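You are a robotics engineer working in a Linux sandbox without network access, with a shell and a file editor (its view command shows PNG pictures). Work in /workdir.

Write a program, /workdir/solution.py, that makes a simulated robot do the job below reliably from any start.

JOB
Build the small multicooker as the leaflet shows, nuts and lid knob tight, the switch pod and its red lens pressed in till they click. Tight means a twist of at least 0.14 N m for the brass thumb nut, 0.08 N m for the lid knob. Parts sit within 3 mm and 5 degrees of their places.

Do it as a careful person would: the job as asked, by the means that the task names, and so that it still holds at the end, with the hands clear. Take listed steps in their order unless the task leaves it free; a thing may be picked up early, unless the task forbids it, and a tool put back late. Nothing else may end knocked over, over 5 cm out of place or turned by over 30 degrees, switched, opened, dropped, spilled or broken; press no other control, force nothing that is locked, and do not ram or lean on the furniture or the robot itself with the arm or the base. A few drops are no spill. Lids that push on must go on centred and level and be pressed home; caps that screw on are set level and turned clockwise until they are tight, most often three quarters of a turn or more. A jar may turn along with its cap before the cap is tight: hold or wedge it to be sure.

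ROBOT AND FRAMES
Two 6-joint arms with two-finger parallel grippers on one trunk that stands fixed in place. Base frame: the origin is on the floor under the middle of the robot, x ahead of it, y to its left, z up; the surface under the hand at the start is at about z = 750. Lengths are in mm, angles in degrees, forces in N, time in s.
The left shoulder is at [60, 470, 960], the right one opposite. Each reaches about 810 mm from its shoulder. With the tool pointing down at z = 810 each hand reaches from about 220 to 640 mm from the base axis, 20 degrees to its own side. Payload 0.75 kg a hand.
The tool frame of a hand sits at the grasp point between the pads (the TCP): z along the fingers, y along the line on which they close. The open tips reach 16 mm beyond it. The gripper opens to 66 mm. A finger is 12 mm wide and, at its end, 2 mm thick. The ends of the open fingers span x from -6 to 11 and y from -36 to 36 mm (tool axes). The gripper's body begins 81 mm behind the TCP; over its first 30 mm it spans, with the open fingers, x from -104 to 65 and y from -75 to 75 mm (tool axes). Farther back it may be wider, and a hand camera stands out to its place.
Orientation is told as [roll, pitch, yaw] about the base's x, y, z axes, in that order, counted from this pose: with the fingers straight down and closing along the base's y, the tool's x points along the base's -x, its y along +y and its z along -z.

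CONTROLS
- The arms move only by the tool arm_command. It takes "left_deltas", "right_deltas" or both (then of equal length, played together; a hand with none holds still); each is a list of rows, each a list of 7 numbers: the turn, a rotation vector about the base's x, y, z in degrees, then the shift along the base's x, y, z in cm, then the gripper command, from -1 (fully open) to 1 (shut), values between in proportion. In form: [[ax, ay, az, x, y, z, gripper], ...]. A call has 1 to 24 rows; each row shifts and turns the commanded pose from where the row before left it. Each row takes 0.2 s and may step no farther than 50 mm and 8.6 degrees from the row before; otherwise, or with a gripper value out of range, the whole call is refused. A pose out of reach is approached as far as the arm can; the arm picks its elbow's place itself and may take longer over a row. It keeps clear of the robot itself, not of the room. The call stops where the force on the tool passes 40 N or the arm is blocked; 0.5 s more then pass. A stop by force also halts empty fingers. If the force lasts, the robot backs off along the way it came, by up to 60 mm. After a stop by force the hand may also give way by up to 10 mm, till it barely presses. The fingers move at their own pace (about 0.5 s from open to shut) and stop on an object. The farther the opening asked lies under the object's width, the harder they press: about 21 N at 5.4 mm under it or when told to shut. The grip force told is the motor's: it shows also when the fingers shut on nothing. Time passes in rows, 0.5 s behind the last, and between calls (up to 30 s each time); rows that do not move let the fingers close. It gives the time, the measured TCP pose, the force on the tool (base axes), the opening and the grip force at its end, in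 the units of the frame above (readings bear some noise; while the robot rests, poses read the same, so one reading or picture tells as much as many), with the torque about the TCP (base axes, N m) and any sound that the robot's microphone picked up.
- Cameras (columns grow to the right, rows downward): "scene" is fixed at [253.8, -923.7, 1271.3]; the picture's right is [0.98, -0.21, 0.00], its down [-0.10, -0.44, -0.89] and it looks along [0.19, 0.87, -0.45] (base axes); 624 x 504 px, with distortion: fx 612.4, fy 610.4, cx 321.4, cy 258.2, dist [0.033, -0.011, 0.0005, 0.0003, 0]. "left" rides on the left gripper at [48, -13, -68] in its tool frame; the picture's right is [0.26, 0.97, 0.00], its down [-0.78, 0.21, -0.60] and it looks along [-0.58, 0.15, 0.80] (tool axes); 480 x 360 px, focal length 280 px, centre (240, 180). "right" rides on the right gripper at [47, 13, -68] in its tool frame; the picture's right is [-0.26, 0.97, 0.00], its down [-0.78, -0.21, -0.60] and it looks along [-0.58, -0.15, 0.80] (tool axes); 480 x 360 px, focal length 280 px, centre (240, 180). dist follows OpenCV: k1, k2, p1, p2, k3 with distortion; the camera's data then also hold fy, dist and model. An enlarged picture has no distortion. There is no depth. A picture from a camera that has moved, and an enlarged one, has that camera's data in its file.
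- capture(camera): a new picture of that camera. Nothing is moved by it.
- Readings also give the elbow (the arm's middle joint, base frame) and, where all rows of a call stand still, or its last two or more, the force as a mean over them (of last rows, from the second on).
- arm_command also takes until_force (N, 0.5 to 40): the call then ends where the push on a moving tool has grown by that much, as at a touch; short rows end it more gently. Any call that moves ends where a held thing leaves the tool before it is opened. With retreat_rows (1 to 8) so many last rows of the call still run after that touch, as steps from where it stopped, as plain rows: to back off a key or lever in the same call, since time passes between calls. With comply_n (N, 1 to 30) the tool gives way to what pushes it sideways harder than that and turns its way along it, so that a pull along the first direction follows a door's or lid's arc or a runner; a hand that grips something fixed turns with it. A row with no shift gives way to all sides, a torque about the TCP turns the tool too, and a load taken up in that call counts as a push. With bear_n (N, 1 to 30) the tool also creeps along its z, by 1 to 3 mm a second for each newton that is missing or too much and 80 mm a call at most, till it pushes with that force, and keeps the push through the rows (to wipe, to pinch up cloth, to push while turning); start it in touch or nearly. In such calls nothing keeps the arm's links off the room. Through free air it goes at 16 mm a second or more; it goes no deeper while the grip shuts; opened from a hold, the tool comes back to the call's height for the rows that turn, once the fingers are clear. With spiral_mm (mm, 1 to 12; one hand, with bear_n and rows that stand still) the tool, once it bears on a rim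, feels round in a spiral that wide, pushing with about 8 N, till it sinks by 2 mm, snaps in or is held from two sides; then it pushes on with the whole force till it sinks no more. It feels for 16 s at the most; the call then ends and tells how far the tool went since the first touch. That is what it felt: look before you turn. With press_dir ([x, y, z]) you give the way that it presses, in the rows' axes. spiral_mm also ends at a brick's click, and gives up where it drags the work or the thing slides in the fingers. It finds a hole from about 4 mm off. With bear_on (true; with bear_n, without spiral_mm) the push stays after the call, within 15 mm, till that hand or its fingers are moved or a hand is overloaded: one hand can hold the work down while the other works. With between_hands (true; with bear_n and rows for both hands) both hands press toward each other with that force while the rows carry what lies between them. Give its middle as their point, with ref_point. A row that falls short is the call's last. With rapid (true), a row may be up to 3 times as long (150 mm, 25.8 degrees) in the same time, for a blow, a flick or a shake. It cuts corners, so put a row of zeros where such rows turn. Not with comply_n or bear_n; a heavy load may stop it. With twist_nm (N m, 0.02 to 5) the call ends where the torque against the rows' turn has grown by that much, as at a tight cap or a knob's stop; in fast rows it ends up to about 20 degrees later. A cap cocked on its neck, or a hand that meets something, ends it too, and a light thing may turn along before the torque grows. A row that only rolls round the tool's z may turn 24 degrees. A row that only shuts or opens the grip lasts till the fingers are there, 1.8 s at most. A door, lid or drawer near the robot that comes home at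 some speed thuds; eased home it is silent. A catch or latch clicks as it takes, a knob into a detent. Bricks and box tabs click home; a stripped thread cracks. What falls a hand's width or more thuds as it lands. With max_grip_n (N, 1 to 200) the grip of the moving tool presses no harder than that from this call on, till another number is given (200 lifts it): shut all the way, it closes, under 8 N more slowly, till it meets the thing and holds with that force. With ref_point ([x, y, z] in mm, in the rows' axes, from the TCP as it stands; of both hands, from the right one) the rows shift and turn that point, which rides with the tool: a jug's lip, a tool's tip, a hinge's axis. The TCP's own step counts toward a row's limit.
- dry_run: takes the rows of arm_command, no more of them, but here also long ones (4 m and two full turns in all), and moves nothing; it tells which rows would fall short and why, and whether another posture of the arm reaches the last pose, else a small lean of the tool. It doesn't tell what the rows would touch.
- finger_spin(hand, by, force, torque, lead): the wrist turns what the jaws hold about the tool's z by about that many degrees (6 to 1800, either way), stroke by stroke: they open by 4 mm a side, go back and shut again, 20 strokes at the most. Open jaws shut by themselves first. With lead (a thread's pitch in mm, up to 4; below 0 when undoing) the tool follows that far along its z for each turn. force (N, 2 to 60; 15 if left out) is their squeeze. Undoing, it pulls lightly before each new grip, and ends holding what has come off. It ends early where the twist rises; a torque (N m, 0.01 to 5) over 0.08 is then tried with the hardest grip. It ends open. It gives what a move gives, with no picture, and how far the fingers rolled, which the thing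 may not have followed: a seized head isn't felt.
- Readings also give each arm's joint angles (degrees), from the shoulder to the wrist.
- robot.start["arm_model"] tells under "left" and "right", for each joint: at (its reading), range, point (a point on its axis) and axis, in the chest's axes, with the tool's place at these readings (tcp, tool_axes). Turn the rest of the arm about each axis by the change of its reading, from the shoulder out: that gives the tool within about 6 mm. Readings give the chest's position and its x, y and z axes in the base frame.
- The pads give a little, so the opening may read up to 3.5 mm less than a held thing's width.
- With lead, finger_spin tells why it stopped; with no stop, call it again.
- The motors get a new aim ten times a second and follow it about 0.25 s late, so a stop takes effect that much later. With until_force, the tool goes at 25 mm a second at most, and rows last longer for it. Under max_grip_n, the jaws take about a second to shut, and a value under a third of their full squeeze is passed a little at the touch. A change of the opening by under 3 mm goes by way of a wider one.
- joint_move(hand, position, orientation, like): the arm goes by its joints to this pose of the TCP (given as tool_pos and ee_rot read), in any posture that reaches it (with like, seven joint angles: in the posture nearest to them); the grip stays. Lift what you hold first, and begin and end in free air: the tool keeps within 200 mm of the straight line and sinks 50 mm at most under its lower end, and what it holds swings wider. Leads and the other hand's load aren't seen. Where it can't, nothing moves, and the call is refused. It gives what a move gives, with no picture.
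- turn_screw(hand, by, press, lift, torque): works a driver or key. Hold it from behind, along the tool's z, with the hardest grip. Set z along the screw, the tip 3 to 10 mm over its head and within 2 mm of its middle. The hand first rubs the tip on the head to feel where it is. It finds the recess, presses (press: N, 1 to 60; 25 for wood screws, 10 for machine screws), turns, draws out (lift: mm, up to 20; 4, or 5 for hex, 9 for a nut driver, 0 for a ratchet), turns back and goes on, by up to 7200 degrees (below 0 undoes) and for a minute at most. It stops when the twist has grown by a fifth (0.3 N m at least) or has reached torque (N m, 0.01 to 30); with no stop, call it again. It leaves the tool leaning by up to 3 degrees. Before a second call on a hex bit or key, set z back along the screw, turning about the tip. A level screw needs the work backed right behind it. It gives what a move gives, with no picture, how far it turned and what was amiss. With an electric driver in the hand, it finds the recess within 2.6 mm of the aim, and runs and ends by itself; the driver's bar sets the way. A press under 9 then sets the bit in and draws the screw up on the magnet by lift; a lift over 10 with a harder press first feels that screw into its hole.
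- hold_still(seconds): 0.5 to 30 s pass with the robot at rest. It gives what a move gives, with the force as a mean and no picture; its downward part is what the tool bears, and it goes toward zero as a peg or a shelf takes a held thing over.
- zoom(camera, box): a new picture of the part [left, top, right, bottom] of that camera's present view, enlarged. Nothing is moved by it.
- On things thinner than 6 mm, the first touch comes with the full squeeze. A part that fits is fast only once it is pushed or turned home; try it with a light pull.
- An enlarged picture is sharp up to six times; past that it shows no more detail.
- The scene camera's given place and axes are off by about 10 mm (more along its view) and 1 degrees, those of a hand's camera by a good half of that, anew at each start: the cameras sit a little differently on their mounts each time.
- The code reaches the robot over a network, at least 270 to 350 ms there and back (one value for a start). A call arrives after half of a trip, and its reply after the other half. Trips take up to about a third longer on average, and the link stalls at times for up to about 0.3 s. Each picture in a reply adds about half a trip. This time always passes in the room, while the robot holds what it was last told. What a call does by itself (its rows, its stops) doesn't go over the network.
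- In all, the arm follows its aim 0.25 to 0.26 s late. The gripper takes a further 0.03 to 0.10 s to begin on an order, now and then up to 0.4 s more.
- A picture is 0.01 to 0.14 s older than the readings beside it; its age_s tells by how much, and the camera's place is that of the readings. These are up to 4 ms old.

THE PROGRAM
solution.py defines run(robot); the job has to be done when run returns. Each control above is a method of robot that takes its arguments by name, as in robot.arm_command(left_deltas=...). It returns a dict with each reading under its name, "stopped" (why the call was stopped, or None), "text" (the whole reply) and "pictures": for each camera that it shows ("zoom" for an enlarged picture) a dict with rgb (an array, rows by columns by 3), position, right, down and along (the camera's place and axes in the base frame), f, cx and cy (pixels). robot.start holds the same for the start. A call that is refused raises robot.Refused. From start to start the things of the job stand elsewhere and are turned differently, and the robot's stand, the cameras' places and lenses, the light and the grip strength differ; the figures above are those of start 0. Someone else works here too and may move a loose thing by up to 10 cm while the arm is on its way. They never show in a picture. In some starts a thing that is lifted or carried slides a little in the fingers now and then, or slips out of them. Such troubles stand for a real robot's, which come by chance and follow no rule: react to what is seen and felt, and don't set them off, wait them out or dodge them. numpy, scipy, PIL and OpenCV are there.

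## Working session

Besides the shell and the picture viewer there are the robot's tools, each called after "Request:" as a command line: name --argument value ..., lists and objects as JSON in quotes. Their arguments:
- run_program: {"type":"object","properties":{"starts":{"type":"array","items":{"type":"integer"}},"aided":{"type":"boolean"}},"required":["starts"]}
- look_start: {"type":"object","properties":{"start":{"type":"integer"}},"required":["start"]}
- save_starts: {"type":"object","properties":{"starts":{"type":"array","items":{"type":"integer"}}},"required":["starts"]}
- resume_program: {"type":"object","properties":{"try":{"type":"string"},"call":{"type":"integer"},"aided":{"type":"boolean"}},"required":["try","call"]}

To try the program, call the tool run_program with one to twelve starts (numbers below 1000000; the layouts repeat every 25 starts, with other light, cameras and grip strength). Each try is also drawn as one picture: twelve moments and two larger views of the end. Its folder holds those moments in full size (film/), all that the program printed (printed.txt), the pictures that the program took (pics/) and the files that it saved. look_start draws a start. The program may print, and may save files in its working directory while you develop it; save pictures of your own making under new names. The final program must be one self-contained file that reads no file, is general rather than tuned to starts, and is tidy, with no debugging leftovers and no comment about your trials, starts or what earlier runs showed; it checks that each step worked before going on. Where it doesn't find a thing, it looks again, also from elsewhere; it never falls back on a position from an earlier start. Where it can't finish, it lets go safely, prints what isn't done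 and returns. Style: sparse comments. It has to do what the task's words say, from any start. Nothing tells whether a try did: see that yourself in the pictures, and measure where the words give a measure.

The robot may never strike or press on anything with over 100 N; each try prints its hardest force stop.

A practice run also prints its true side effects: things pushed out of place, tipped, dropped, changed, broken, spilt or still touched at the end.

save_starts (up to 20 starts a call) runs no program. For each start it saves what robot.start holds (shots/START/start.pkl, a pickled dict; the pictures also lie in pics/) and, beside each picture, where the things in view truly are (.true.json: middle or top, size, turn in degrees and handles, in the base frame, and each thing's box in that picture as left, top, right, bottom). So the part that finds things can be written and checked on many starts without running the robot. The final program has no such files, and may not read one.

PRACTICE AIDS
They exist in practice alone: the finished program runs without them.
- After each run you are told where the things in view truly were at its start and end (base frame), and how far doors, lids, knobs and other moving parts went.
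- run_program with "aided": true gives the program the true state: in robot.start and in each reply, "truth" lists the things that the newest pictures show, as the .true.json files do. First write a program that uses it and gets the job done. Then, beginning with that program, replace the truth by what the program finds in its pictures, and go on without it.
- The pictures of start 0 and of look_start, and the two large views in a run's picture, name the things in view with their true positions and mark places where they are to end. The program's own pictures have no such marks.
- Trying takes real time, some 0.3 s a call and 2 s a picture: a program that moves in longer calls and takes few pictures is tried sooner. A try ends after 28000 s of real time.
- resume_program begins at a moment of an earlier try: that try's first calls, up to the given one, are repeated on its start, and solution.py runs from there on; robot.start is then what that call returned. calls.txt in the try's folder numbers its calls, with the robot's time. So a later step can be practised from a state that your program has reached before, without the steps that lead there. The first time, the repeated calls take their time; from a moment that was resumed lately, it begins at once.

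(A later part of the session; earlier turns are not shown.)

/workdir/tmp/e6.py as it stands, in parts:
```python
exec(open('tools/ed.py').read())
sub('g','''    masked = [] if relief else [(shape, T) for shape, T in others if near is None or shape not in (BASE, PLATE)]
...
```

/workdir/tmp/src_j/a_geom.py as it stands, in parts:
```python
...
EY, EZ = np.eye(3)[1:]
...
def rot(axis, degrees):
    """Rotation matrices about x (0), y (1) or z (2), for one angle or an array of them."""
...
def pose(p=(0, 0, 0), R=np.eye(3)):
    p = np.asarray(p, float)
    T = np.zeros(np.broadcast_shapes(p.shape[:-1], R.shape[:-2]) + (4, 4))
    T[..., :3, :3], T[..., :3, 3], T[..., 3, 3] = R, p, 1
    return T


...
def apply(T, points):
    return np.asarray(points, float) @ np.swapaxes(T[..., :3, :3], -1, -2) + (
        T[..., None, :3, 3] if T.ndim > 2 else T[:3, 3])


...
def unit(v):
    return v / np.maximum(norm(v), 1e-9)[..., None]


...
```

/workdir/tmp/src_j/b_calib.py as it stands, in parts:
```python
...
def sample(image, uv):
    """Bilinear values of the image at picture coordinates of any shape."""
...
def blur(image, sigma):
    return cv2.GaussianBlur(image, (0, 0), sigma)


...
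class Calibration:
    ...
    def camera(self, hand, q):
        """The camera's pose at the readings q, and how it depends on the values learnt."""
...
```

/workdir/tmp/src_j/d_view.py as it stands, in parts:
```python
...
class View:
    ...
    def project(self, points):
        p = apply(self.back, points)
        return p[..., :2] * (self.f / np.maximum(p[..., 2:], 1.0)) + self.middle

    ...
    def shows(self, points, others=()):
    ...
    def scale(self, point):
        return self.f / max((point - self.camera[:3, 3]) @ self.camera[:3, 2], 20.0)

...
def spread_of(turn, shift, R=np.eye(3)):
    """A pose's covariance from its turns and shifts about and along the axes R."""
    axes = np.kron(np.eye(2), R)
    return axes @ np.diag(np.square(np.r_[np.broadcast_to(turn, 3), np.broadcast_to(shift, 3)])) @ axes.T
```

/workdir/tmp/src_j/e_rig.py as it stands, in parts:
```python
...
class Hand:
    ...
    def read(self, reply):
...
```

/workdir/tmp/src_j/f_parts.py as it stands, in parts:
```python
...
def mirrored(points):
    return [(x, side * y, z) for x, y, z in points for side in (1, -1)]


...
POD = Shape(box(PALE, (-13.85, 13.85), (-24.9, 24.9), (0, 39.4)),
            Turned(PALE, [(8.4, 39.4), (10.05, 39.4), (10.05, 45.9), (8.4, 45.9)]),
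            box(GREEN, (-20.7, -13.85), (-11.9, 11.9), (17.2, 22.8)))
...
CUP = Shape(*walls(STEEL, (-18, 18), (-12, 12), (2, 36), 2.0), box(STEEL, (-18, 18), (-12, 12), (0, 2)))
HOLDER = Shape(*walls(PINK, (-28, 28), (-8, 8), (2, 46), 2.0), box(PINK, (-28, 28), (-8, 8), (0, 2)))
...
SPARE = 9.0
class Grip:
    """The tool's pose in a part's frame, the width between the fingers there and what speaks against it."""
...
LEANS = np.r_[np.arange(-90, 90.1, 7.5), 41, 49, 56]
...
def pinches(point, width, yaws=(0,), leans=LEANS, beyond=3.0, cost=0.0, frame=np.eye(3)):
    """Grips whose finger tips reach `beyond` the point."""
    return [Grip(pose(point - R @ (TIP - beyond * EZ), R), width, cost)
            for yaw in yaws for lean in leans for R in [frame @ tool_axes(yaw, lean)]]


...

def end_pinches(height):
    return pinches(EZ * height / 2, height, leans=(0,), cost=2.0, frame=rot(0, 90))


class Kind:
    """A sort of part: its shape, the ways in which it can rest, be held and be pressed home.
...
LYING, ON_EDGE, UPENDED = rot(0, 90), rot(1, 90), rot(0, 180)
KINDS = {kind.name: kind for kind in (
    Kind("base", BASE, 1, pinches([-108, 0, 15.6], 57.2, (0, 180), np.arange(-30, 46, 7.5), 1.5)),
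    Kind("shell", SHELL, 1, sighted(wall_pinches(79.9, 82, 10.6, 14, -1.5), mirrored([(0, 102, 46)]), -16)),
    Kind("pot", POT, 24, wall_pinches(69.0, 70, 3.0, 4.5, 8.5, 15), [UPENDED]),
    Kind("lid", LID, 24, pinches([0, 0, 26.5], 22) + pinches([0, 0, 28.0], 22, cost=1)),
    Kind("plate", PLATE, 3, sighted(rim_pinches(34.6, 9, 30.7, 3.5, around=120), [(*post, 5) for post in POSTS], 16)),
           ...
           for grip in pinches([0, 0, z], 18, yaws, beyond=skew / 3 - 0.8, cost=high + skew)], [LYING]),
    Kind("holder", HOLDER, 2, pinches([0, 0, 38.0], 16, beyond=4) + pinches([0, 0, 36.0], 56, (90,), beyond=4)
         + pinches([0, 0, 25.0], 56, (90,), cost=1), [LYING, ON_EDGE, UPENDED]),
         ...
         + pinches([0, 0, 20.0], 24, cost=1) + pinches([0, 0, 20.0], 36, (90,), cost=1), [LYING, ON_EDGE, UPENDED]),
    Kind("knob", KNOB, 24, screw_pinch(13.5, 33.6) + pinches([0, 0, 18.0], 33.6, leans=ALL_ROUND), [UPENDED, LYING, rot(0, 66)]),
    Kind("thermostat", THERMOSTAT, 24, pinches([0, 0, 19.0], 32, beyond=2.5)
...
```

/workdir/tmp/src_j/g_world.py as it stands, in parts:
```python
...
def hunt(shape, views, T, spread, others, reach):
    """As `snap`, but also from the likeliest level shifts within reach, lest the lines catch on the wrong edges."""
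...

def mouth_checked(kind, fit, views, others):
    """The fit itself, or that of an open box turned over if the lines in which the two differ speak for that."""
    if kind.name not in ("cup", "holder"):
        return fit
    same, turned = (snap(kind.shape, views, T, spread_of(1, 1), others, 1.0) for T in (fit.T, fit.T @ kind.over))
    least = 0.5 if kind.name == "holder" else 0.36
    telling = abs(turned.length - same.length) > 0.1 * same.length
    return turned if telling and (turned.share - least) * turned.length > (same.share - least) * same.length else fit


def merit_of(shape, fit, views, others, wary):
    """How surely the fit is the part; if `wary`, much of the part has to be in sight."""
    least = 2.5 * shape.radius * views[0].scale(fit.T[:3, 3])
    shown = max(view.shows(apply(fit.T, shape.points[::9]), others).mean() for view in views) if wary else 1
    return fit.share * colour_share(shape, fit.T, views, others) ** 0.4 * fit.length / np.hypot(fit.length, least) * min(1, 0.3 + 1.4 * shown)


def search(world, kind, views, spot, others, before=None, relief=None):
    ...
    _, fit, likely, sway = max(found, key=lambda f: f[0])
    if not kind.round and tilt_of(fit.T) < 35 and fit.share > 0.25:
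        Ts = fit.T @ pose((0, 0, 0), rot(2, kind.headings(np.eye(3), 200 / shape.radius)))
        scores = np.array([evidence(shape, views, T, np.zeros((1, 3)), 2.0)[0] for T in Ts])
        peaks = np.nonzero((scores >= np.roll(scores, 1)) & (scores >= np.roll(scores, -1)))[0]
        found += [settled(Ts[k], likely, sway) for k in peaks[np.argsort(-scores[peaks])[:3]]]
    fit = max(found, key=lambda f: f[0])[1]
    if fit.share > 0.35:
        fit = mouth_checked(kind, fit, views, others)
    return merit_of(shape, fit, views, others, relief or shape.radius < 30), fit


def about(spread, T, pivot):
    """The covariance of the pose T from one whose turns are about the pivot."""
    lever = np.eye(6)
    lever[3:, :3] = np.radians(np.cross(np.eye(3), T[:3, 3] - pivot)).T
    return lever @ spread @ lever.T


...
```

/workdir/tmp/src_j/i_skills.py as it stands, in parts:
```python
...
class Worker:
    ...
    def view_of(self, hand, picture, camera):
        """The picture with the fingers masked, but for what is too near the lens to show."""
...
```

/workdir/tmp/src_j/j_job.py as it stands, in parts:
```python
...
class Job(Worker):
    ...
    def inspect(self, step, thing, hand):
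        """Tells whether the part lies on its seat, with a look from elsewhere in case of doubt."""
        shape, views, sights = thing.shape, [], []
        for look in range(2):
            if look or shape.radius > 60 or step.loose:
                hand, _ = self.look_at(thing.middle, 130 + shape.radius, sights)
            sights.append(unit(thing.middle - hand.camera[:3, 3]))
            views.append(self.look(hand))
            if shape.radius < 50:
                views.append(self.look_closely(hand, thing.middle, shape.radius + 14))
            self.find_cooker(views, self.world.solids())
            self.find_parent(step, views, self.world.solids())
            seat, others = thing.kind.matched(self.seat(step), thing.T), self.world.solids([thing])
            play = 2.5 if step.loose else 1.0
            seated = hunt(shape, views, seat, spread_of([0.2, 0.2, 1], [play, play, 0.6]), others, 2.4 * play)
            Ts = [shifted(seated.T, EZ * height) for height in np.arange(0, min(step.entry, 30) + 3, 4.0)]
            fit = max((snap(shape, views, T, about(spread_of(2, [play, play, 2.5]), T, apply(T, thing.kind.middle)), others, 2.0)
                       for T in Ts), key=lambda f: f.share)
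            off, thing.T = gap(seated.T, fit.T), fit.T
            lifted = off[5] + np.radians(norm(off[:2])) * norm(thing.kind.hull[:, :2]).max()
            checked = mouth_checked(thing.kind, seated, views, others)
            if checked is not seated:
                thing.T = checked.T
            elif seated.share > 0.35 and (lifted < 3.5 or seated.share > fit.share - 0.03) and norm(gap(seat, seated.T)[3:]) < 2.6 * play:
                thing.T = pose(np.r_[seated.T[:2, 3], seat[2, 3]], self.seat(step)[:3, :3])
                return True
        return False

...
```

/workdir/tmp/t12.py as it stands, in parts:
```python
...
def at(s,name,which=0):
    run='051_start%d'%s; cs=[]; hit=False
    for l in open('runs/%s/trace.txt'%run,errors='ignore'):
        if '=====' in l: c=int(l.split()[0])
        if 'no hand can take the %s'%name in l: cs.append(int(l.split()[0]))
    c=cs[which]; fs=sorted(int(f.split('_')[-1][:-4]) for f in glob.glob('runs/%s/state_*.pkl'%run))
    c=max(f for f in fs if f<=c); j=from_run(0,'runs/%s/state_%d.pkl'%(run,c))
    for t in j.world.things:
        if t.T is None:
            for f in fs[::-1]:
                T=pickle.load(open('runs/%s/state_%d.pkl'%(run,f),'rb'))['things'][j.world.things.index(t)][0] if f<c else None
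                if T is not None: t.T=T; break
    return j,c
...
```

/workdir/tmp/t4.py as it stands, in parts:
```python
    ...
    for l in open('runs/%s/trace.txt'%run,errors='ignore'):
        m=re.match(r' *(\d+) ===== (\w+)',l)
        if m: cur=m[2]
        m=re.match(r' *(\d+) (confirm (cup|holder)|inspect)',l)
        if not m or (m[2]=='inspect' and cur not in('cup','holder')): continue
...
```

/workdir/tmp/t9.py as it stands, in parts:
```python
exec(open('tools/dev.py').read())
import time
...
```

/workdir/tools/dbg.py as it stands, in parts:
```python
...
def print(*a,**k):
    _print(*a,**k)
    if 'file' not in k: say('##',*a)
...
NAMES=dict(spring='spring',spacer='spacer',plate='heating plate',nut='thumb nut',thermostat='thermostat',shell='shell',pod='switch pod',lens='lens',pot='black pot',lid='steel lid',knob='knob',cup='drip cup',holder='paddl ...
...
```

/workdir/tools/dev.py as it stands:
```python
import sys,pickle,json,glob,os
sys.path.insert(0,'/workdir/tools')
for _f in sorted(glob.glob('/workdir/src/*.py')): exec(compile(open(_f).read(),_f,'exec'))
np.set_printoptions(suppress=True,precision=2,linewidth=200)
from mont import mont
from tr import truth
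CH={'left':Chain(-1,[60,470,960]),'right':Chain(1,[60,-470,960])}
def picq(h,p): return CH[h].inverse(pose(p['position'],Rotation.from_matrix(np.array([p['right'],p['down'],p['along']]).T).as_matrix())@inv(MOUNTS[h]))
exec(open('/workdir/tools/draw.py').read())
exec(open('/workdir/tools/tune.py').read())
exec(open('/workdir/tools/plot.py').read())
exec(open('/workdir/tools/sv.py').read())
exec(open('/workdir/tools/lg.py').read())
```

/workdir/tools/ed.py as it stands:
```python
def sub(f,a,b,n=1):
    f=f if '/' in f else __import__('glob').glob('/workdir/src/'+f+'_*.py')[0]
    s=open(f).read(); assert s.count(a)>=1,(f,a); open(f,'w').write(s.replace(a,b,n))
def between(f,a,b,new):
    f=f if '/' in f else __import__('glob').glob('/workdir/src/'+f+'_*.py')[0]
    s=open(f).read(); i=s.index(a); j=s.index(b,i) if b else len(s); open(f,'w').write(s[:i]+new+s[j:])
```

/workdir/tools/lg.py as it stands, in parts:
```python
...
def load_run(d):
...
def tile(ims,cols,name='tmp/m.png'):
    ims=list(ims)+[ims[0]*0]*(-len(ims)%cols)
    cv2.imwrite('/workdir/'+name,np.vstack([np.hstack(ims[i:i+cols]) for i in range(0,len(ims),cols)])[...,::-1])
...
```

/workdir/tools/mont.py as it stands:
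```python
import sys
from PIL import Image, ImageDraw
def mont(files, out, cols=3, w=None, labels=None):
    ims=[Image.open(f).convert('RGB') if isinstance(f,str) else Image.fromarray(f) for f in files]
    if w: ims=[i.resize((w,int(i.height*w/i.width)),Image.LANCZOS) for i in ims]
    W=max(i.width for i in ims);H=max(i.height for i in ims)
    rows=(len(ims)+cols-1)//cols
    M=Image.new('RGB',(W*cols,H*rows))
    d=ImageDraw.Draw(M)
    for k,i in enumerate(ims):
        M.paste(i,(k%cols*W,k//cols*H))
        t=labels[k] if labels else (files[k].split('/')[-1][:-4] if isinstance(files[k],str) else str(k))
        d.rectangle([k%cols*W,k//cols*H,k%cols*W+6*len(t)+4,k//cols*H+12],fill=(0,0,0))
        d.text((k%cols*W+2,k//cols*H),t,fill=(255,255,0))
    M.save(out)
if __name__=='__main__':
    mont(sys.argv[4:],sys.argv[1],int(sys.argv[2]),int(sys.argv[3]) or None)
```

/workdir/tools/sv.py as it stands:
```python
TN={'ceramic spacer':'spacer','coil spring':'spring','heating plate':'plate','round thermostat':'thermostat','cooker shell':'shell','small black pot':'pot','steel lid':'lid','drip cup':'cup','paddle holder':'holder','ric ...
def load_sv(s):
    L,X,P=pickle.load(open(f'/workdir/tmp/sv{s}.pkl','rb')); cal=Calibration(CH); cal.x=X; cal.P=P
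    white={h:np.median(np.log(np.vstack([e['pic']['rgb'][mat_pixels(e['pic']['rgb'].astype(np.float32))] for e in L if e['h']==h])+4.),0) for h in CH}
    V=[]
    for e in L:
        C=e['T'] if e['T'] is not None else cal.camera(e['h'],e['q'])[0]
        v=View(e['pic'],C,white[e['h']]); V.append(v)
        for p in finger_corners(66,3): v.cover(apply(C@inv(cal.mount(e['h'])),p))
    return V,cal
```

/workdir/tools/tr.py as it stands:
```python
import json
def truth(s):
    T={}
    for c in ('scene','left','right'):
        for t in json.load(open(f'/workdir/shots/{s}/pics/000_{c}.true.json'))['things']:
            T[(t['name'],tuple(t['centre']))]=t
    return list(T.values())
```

View /workdir/tmp/m.png

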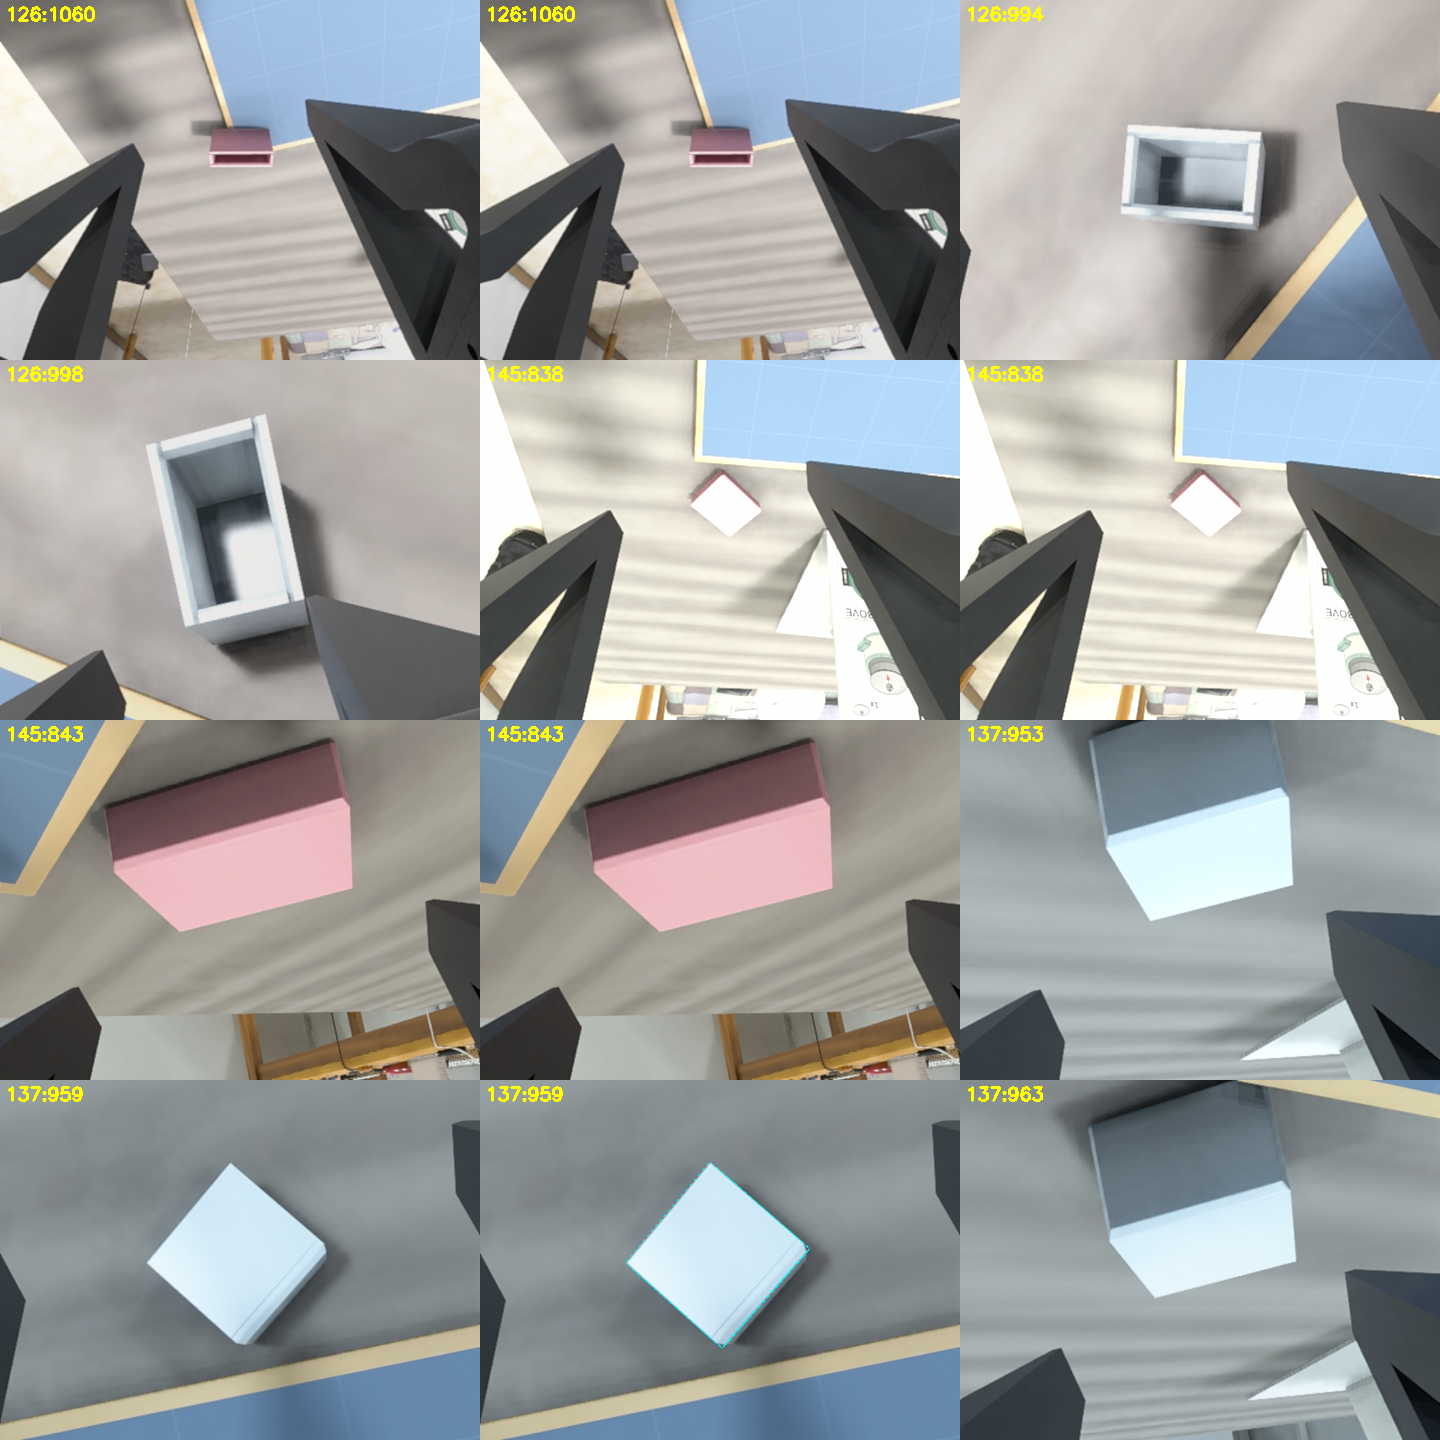

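```bash
cd /workdir && cat > tmp/t13.py <<'EOF'
exec(open('tools/dev.py').read())
import re
rows=[]
for run in sorted(glob.glob('runs/05[01]_start*')):
    run=run[5:]; txt=open('runs/%s/trace.txt'%run,errors='ignore').read()
    if 'confirm cup' not in txt and 'confirm holder' not in txt: continue
    L,S=load_run(run); ks=sorted(L); cur=None; n=0
    for l in txt.split('\n'):
        m=re.match(r' *(\d+) ===== (\w+)',l)
        if m: cur=m[2]
        m=re.match(r' *(\d+) (confirm (cup|holder)|inspect)',l)
        if not m or (m[2]=='inspect' and cur not in('cup','holder')): continue
        name=m[3] or cur; k=int(m[1]); kind=KINDS[name]
        if k not in L or k-1 not in L: continue
        nx=[L[j] for j in ks if j>k]; i=NAMES.index(name)
        T=nx[0]['things'][i] if nx and len(nx[0]['things'])==len(NAMES) else None
        if T is None: T=L[k]['things'][i]
        if T is None: continue
        n+=1
        if n>9: break
        v=view_of(L[k]); others=[(KINDS[a].shape,U) for a,U in zip(NAMES,L[k]['things']) if U is not None and a!=name]
        f=hunt(kind.shape,[v],T,about(spread_of(1.5,1.5),T,apply(T,kind.middle)),others,4.); T=f.T
        hx,hy,hz=kind.hull.max(0)
        for a in ((0,90,180,270) if name=='cup' else (0,180)):
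            U=T@pose(kind.middle-rot(1,a)@kind.middle,rot(1,a))
            c=apply(U,hz*EZ); cos=unit(v.camera[:3,3]-c)@U[:3,2]
            if cos<.15: continue
            s=np.linspace(-.7,.7,7)
            def loop(d): return apply(U,np.array([(t*hx,e*(hy-d),hz) for e in(1,-1) for t in s]+[(e*(hx-d),t*(hy-3),hz) for e in (1,-1) for t in s[1::2]]))
            ok=v.shows(loop(1.5),others)&v.shows(loop(4),others)
            if ok.sum()<6: continue
            im=np.log(blur(np.float32(v.rgb),.8)+4)
            A=np.median(np.abs(sample(im,v.project(loop(1.5)))-sample(im,v.project(loop(4)))).max(1)[ok])
            g=apply(U,np.array([(x,y,hz) for x in np.linspace(-hx+3.5,hx-3.5,9) for y in np.linspace(-hy+3.5,hy-3.5,5)])); g=g[v.shows(g,others)]
            B=np.ptp(np.percentile(sample(im,v.project(g)).mean(1),[10,90])) if len(g) else 0
            xs,ys=np.meshgrid(np.linspace(-hx-3,hx+3,110),np.linspace(-hy-3,hy+3,60)); crop=sample(v.rgb,v.project(apply(U,np.stack([xs,ys,0*xs+hz],-1).reshape(-1,3)))).reshape(60,110,3)
            crop=np.vstack([np.zeros((26,110,3),np.uint8),crop]); cv2.putText(crop,'%.2f %.2f c%.2f'%(A,B,cos),(1,10),0,.36,(255,255,0),1); cv2.putText(crop,'%s:%d s%.1f %d'%(run[9:],k,v.scale(c),a),(1,22),0,.33,(255,255,255),1)
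            rows.append((A,crop))
rows.sort(key=lambda r:r[0]); tile([r[1] for r in rows],13); print(len(rows))
EOF
python tmp/t13.py
```

```text
96
```

View /workdir/tmp/m.png

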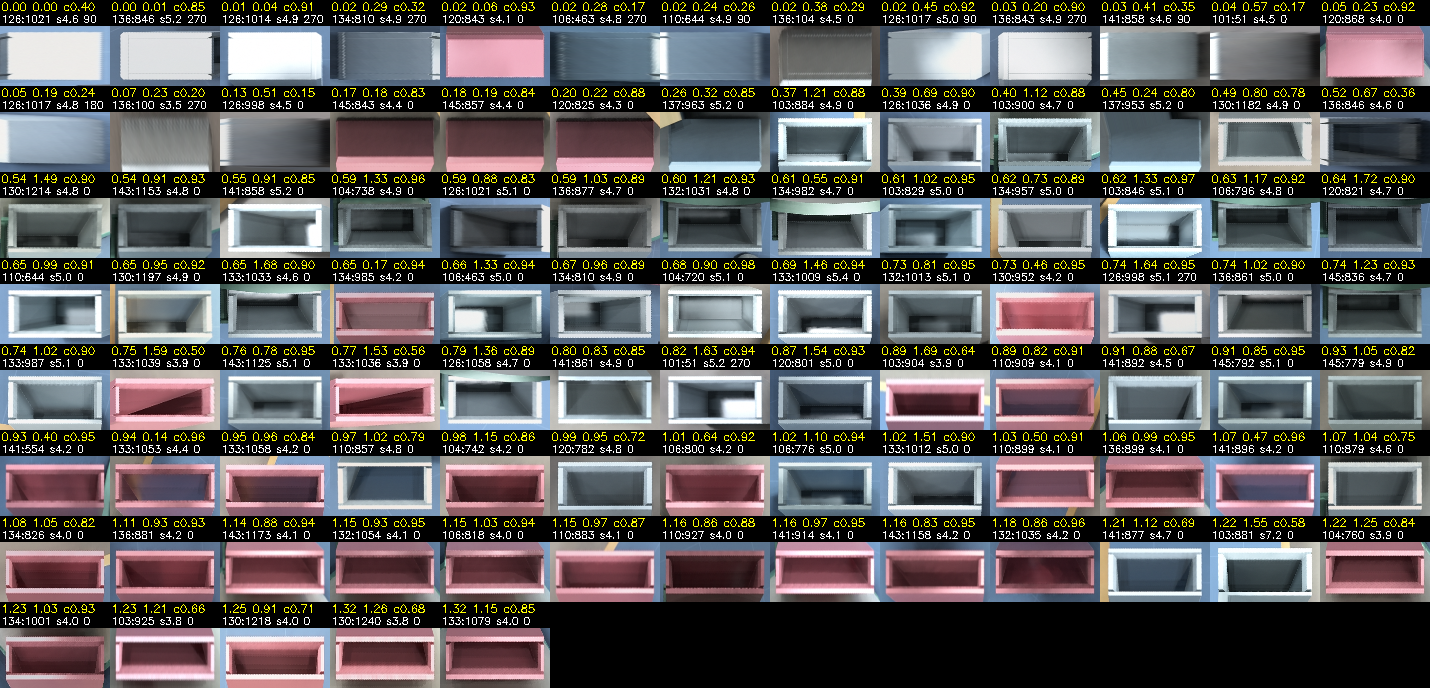

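```bash
cd /workdir && cat > tmp/e7.py <<'EOF'
exec(open('tools/ed.py').read())
between('g','def mouth_checked(','def merit_of(','''def gaping(kind, T, views, others):
    """1 if close views show a rim all round where the open box at T has its mouth, -1 if they show none, else 0."""
    (x, y, z), run = kind.hull.max(0), np.linspace(-0.7, 0.7, 7)
    rim, inside = (apply(T, np.array(mirrored([(t * x, y - d, z) for t in run]) + mirrored([(s * (x - d), 2, z) for s in (1, -1)])))
                   for d in (1.5, 4.0))
    verdict = 0
    for view in views:
        shown = view.shows(rim, others) & view.shows(inside, others)
        if shown.sum() > 11 and view.scale(rim[0]) > 2.6 and unit(view.camera[:3, 3] - rim.mean(0)) @ T[:3, 2] > 0.3:
            steps = np.log(np.divide(*(sample(view.rgb, view.project(points[shown])) + 4.0 for points in (rim, inside))))
            verdict += np.sign(np.percentile(np.abs(steps).mean(1), 30) - 0.12) * view.scale(rim[0])
    return np.sign(verdict)


def mouth_checked(kind, T, views, others):
    """The pose T itself or, for an open box, one of the same outline that has the mouth where it shows."""
    if kind.name not in ("cup", "holder"):
        return T
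    turns = rot(1, [180, 90, 270] if kind.name == "cup" else [180])
    return max([T, *(T @ pose(kind.middle - turns @ kind.middle, turns))],
               key=lambda U: gaping(kind, U, views, others) + 0.4 * (U is T) + 0.1 * U[2, 2])


''')
sub('g','        fit = mouth_checked(kind, fit, views, others)\n','        fit.T = mouth_checked(kind, fit.T, views, others)\n')
sub('j','''            checked = mouth_checked(thing.kind, seated, views, others)
            if checked is not seated:
                thing.T = checked.T
''','''            checked = mouth_checked(thing.kind, seated.T, views, others)
            if checked is not seated.T and seated.share > 0.3:
                thing.T = checked
''')
sub('f','''def end_pinches(''','''def from_both_ends(grips, height):
    """The grips, and those that take the part from below in the same way."""
    return grips + [Grip(pose(EZ * height, rot(0, 180)) @ grip.T, grip.width, grip.cost + 0.5) for grip in grips]


def end_pinches(''')
between('f','    Kind("holder"','    Kind("knob"','''    Kind("holder", HOLDER, 2, from_both_ends(pinches([0, 0, 38.0], 16, beyond=4) + pinches([0, 0, 36.0], 56, (90,), beyond=4)
                                             + pinches([0, 0, 25.0], 56, (90,), cost=1), 46), [LYING, ON_EDGE, UPENDED]),
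    Kind("pod", POD, 1, from_both_ends(pinches([0, 0, 30.0], 50, (0, 180), beyond=5) + pinches([0, 0, 34.0], 28, (90, 270), beyond=5, cost=0.5), 40)
         + pinches([0, 0, 34.0], 33, (70, 110, 250, 290), cost=8) + pinches([0, 0, 34.0], 55, (-18, 18, 162, 198), cost=8),
         [ON_EDGE.T, LYING, LYING.T, ON_EDGE], presses=pinches([0, 0, 39.4], 32 - SPARE, (0, 180), LEANS[8:17], 0)),
    Kind("cup", CUP, 2, from_both_ends(pinches([0, 0, 28.0], 24, beyond=4) + pinches([0, 0, 28.0], 36, (90,), beyond=4)
                                       + pinches([0, 0, 20.0], 24, cost=1) + pinches([0, 0, 20.0], 36, (90,), cost=1), 36),
         [LYING, ON_EDGE, UPENDED]),
''')
EOF
python tmp/e7.py; sed -i 's/A=np.median(np.abs(sample(im,v.project(loop(1.5)))-sample(im,v.project(loop(4)))).max(1)\[ok\])/im=np.log(np.float32(v.rgb)+4); A=np.percentile(np.abs(sample(im,v.project(loop(1.5)))-sample(im,v.project(loop(4)))).mean(1)[ok],30); print("%.2f:%d"%(A,gaping(kind,U,[v],others)))/' tmp/t13.py; python tmp/t13.py | sort | tr '\n' ' '; echo; awk '/===== shell/{f=1} /===== lens/{f=0} f' runs/051_start133/trace.txt | grep -av detect | cut -c1-140 | head -70
```

```text
0.00:-1 0.00:-1 0.00:-1 0.00:-1 0.01:-1 0.01:-1 0.01:-1 0.01:-1 0.01:0 0.01:0 0.01:0 0.01:0 0.02:-1 0.02:-1 0.02:0 0.02:0 0.04:-1 0.05:0 0.11:1 0.13:-1 0.13:1 0.14:1 0.15:1 0.20:1 0.20:1 0.21:1 0.24:1 0.25:1 0.27:1 0.30:1 0.31:1 0.31:1 0.35:1 0.36:1 0.36:1 0.36:1 0.36:1 0.37:0 0.39:1 0.39:1 0.40:1 0.40:1 0.41:1 0.41:1 0.42:1 0.42:1 0.42:1 0.43:1 0.45:1 0.46:1 0.48:1 0.48:1 0.49:1 0.50:1 0.50:1 0.52:1 0.52:1 0.53:1 0.53:1 0.54:1 0.54:1 0.55:1 0.55:1 0.56:1 0.56:1 0.57:1 0.57:1 0.58:1 0.59:1 0.60:1 0.60:1 0.62:1 0.62:1 0.63:0 0.64:1 0.65:1 0.66:1 0.67:1 0.68:1 0.69:1 0.71:1 0.73:1 0.75:1 0.76:1 0.77:1 0.80:1 0.83:1 0.87:1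 0.89:1 0.90:1 0.92:1 0.94:1 0.95:1 1.02:1 1.04:1 1.06:1 96 
 606 ===== shell t=1111 cpu=72 wall=2391
 606 PICK shell left [626. 255. 806.] tilt 1 -> [391.  69. 762.] tilt 2
 608 travel left [546. 253. 905.] err [-0.2 -0.3 -0.4 -1.1 -2.3  2. ]
 609 confirm shell True [ 0.4 -0.3 -0.  -0.5  0.2  1.5] tilt 1 drift [-0.1  0.  -0.   0.7 -0.6  0.2]
 610   settle [-0.7 -0.5 -0.1] 1
 613   settle [ 1.  -0.8  1. ] 3
 614 picked True open 8.6 of 10.6
 615 travel left [354.  -2. 895.] err [-0.1  0.6 -0.1 -1.7  0.5 -2.7]
 616   size_up 0.58 len 1688 [ 0.3  0.7  1.2 -0.3 -1.3  1.1] open 8.9
 618   touch [-0.2 -0.2 -0.   1.1 -1.   2.1] F [-3.6, 7.0, -0.9]
 620   touch [-0.1 -0.4  0.2  1.5 -0.5  1.1] F [0.6, 0.0, -2.8]
 622 confirm shell True [ 0.8 -0.2  0.3 -2.5  4.   1.5] tilt 1 drift [ 0.2  0.2  0.  -1.8  1.6  0.2]
 622 PICK knob right [ 465. -267.  775.] tilt 0 -> [ 371. -371.  762.] tilt 0
 624 travel right [ 464. -267.  852.] err [-0.1  0.5  0.  -1.6  3.7 -3.6]
 626   search 0.58 share 0.62
 626 confirm knob True [-1.   0.7 -0.  -0.4 -0.5  0.1] tilt 1 drift [ 0.1  0.1  0.2 -0.5  0.3 -0.7]
 627   settle [-1.   0.3  0.5] 1
 628   settle [-0.6  0.2  0.5] 1
 629 picked True open 32.9 of 33.6
 630 travel right [ 370. -371.  810.] err [-0.1  0.2 -0.4 -2.2 -1.  -0.1]
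 631   size_up 0.49 len 878 [-0.3 -0.3  0.  -1.5  0.1 -0.3] open 32.9
 633   touch [-0.1 -0.  -0.1  1.  -0.7  2.7] F [0.0, -1.3, 14.1]
 635   touch [ 0.3 -0.3  0.1  1.4  1.1  2.1] F [-1.8, -0.1, -3.3]
 636 PICK shell right [390.  71. 807.] tilt 1 -> seat tilt 2
 637 travel right [320.  33. 907.] err [ 0.1  0.1  0.4 -2.8  1.3  2.4]
 638 confirm shell True [-0.8 -0.1  0.3  0.4  1.7 -2.7] tilt 0 drift [-0.1 -0.2 -0.   0.8 -0.4  0.3]
 639   settle [-1.6  0.7  0.9] 1
 640   settle [-0.6  0.1  0.1] 1
 641 picked True open 9.6 of 10.6
 642 travel right [ 380. -193.  885.] err [-0.3  0.5 -0.3  2.8 -1.9 -3.5]
 643   size_up 0.70 len 1083 [-0.4  0.5  2.1  3.1  1.7  0.5] open 9.5
 643   cooker 0.65/0.75 len 1147 [-2.9  0.4 -0.3  0. ]
 643   parent 0.64 len 272 [-0.1 -0.   0.   0.5 -0.8 -0.2]
 645   size_up 0.71 len 1147 [-0.7  0.1  2.6  3.9  1.7  0.1] open 9.5
 645   parent 0.64 len 216 [-0.1  0.  -0.   0.2  0.1 -0.2]
 645 lined up [ 0.   0.5 -0.3 -1.2  0.3 11.6]
 646   touch [-0.   0.3  0.1 -1.  -0.7  0.9] F [-0.2, -0.7, 2.5]
 647   touch [-0.   0.   0.1 -0.6 -1.2  2.2] F [0.1, -1.3, 7.1]
 649   touch [ 0.5 -0.5  0.   0.8  1.   4.7] F [0.8, 0.7, -1.8]
 651 travel right [ 459. -205.  999.] err [ 0.4 -0.   0.1  0.3  1.9 -0.1]
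 652   cooker 0.59/0.60 len 2679 [ 2.1 -0.8  1.5  0. ]
 652   parent 0.41 len 1019 [ 0.  -0.2 -0.   0.5  1.5  0.1]
 654 travel right [ 411. -123. 1001.] err [-0.1 -0.1 -0.1 -0.1  1.1  1.3]
 655   cooker 0.56/0.56 len 5688 [ 0.3 -0.4 -1.3  0. ]
 655   parent 0.44 len 2431 [-0.1  0.2 -0.2  0.2 -0.2 -0. ]
 655 inspect True 0.72 [ 0.1 -0.  -1.3 -0.7 -0.4  0.3] [-0.1  0.   1.3  0.   0.  -0.3]
 655 built shell 
 655 ===== pod t=1213 cpu=80 wall=2563
 655 PICK pot right [ 651. -311.  799.] tilt 8 -> [ 511. -371.  762.] tilt 8
 656 travel right [ 599. -367.  903.] err [-0.3  0.3  0.  -0.6 -1.6  0.3]
 657 confirm pot True [ 0.4 -0.8 -0.   0.9  0.6  1.6] tilt 0 drift [ 0.3 -0.   0.  -0.2  0.2 -1.9]
 658   settle [0.4 0.5 0.8] 1
 659   settle [-0.2 -0.4  0.1] 1
 660 picked True open 3.1 of 3.0
 661 travel right [ 495. -440.  880.] err [ 0.   0.5  0.1 -2.4  0.9 -1.9]
 662   size_up 0.81 len 306 [-1.9 -0.6  3.3 -6.4  1.9 -3. ] open 3.1
 664   touch [-0.1  0.3  0.1 -1.3 -0.5  2.8] F [-3.1, -1.7, 9.2]
 666   touch [-0.1 -0.1 -0.1  1.   1.2  0.5] F [0.6, 0.2, -2.3]
 668 confirm pot True [ 1.1  0.9 -0.   2.5  2.8  0.3] tilt 1 drift [0. 0. 0. 0. 0. 0.]
 668 PICK pod right [ 731. -184.  773.] tilt 46 -> [ 601. -481.  762.] tilt 45
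 669 travel right [ 695. -199.  840.] err [-0.1 -0.1  0.4 -1.7  2.3  1.9]
 671   search 0.47 share 0.66
 671 confirm pod True [ 0.2  0.9  0.3  0.2 -0.   0.8] tilt 0 drift [0. 0. 0. 0. 0. 0.]
 672   settle [1.  0.1 1.2] 1
 673   settle [0.8 0.6 1.1] 1
 674 picked True open 27.0 of 28.0
 675 travel right [ 598. -486.  830.] err [-0.5  0.3 -0.5 -0.3 -4.6 -2.9]
 676   size_up 0.78 len 993 [ 0.5  0.2  0.1  0.1 -0.4  1.2] open 27.0
 678   touch [ 0.2 -0.6 -0.1  2.3  0.4  6.8] F [-3.2, -1.1, 10.1]
 680   touch [ 0.   0.3  0.1 -0.9  1.  -4.1] F [4.8, -0.5, -2.7]
```

```bash
cd /workdir && awk '/===== paddle/{f=1} f' runs/051_start141/trace.txt | grep -av detect | cut -c1-140 | head -34; echo; awk '$1>=250' runs/051_start149/trace.txt | grep -av "detect\|settle" | cut -c1-140 | head -36; grep -a "##" runs/051_start139/trace.txt | cut -c1-80
```

```text
 914 ===== paddle t=1638 cpu=93 wall=3183
 914 PICK paddle right [652. -21. 827.] tilt 49 -> seat tilt 49
 915 travel right [618. -41. 898.] err [ 0.1  0.  -0.  -1.   0.3  2.6]
 916 confirm paddle False [-1.9 -0.1  1.5 10.1  1.4 -1.7] tilt 1 drift [0. 0. 0. 0. 0. 0.]
 916 picked False open 29.4 of 20.0
 916 PICK paddle right [662. -17. 826.] tilt 51 -> seat tilt 52
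 917 travel right [626. -37. 894.] err [-0.   0.2 -0.1 -0.6 -0.6  0.5]
 918 confirm paddle True [-0.3  0.7  0.1 -0.8 -0.1  0.8] tilt 2 drift [0. 0. 0. 0. 0. 0.]
 919   settle [0.7 0.5 0.1] 1
 920   settle [0.5 1.1 0.6] 1
 921 picked True open 16.4 of 20.0
 923 travel right [ 405. -215.  965.] err [-0.4 -0.1  0.2 -0.8  0.5 -4.4]
 924   size_up 0.45 len 455 [ 3.1  0.7  7.3  2.4  4.6 -1.8] open 16.1
 924 ## Setback: the paddle has slid in the fingers
 925   touch [-0.2 -0.2 -0.3  0.3 -1.7 -2.2] F [-0.9, -0.4, -2.5]
 925 ===== paddle t=1666 cpu=98 wall=3228
 926 travel right [ 403. -213.  965.] err [-0.3 -0.3  0.1  0.9 -1.6 -3.7]
 927   size_up 0.49 len 580 [-10.1   0.6  -3.5   3.2   4.2  -1.1] open 16.1
 927 ## Setback: the paddle has slid in the fingers
 928   touch [-0.1 -0.1 -0.  -0.4 -0.8 -1.4] F [-0.4, 0.4, -2.9]
 928 ===== paddle t=1673 cpu=101 wall=3241
 929 travel right [ 402. -214.  966.] err [-0.1 -0.   0.  -0.   0.6 -1.1]
 930   size_up 0.47 len 440 [-4.2 -1.   0.5  1.2  3.6  1.3] open 16.1
 930 ## Setback: the paddle has slid in the fingers
 931   touch [ 0.  -0.2 -0.   0.5 -0.  -0.1] F [1.0, 0.4, -3.1]
 931 ===== paddle t=1680 cpu=103 wall=3253
 931 ## Setback: no hand can take the paddle to its place
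 931 ===== paddle t=1680 cpu=105 wall=3255
 931 ## Setback: no hand can take the paddle to its place
 931 ===== paddle t=1680 cpu=106 wall=3257
 931 ## Setback: no hand can take the paddle to its place
 931 ===== paddle t=1680 cpu=108 wall=3259
 931 ## Setback: no hand can take the paddle to its place
 931 ===== paddle t=1680 cpu=110 wall=3261

 254 ## Setback: the fingers missed the nut
 256   touch [-0.1  0.1  0.  -0.4 -0.7 -0.8] F [0.3, 0.3, -3.0]
 256 ===== nut t=454 cpu=32 wall=881
 256 PICK nut right [382. -44. 816.] tilt 0 -> seat tilt 0
 258 travel right [382. -44. 894.] err [ 0.5  0.1  0.5 -0.3  1.2  0.4]
 260   search 0.06 share 0.50
 261 travel right [397. -59. 903.] err [ 0.4  0.2  0.1 -0.7  0.6  0.3]
 264 travel right [393. -25. 904.] err [ 0.1  0.   0.1 -0.8 -1.1 -0.8]
 266 found [('nut', 406, -46, 791, 90)]
 266 confirm nut False [ 72.1  68.9  75.1  14.8  -2.3 -16. ] tilt 90 drift [ 0.  -0.   0.  -0.   0.3 -0. ]
 266 picked False open 66.0 of 19.6
 266 ## Setback: no hand can take the nut to its place
 266 ===== nut t=473 cpu=37 wall=909
 267 travel right [370. -28. 943.] err [ 0.1 -0.4  0.  -1.5  1.9  0.3]
 269 found [('nut', 406, -46, 792, 90)]
 269 ## Setback: no hand can take the nut to its place
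 269 ===== nut t=477 cpu=38 wall=916
 270 travel right [370. -28. 943.] err [ 0.4 -0.2 -0.1  1.3  0.6  1.7]
 272 found [('nut', 405, -46, 792, 90)]
 272 ## Setback: no hand can take the nut to its place
 272 ===== nut t=482 cpu=40 wall=922
 273 travel right [370. -28. 943.] err [-0.6  0.2 -0.1  0.6 -1.8 -3.3]
 275 found [('nut', 405, -46, 792, 90)]
 275 ## Setback: no hand can take the nut to its place
 275 ===== nut t=486 cpu=41 wall=928
 276 travel right [370. -28. 943.] err [ 0.1 -0.2 -0.1  1.6  0.4  0.8]
 278 found [('nut', 405, -46, 792, 90)]
 278 ## Setback: no hand can take the nut to its place
 278 ===== nut t=490 cpu=43 wall=935
 279 travel right [370. -28. 943.] err [ 0.1 -0.  -0.1  0.  -0.5  0.1]
 281 found [('nut', 405, -46, 792, 90)]
 281 ## Setback: no hand can take the nut to its place
 281 ===== nut t=494 cpu=44 wall=940
 282 travel right [370. -28. 943.] err [ 0.1  0.   0.1 -0.5 -0.3  1.7]
 284 found [('nut', 406, -46, 792, 90)]
 284 ## Setback: no hand can take the nut to its place
  46 ## Setback: the fingers missed the spring
 643 ## Setback: the fingers do not get round the pod
 653 ## Setback: stopped in row 10 (right hand): the held thing left the tool; t
 759 ## Setback: the pod cannot be found
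 863 ## Setback: the pod cannot be found
 966 ## Setback: the pod cannot be found
 966 ## Not done: the pod cannot be found
```

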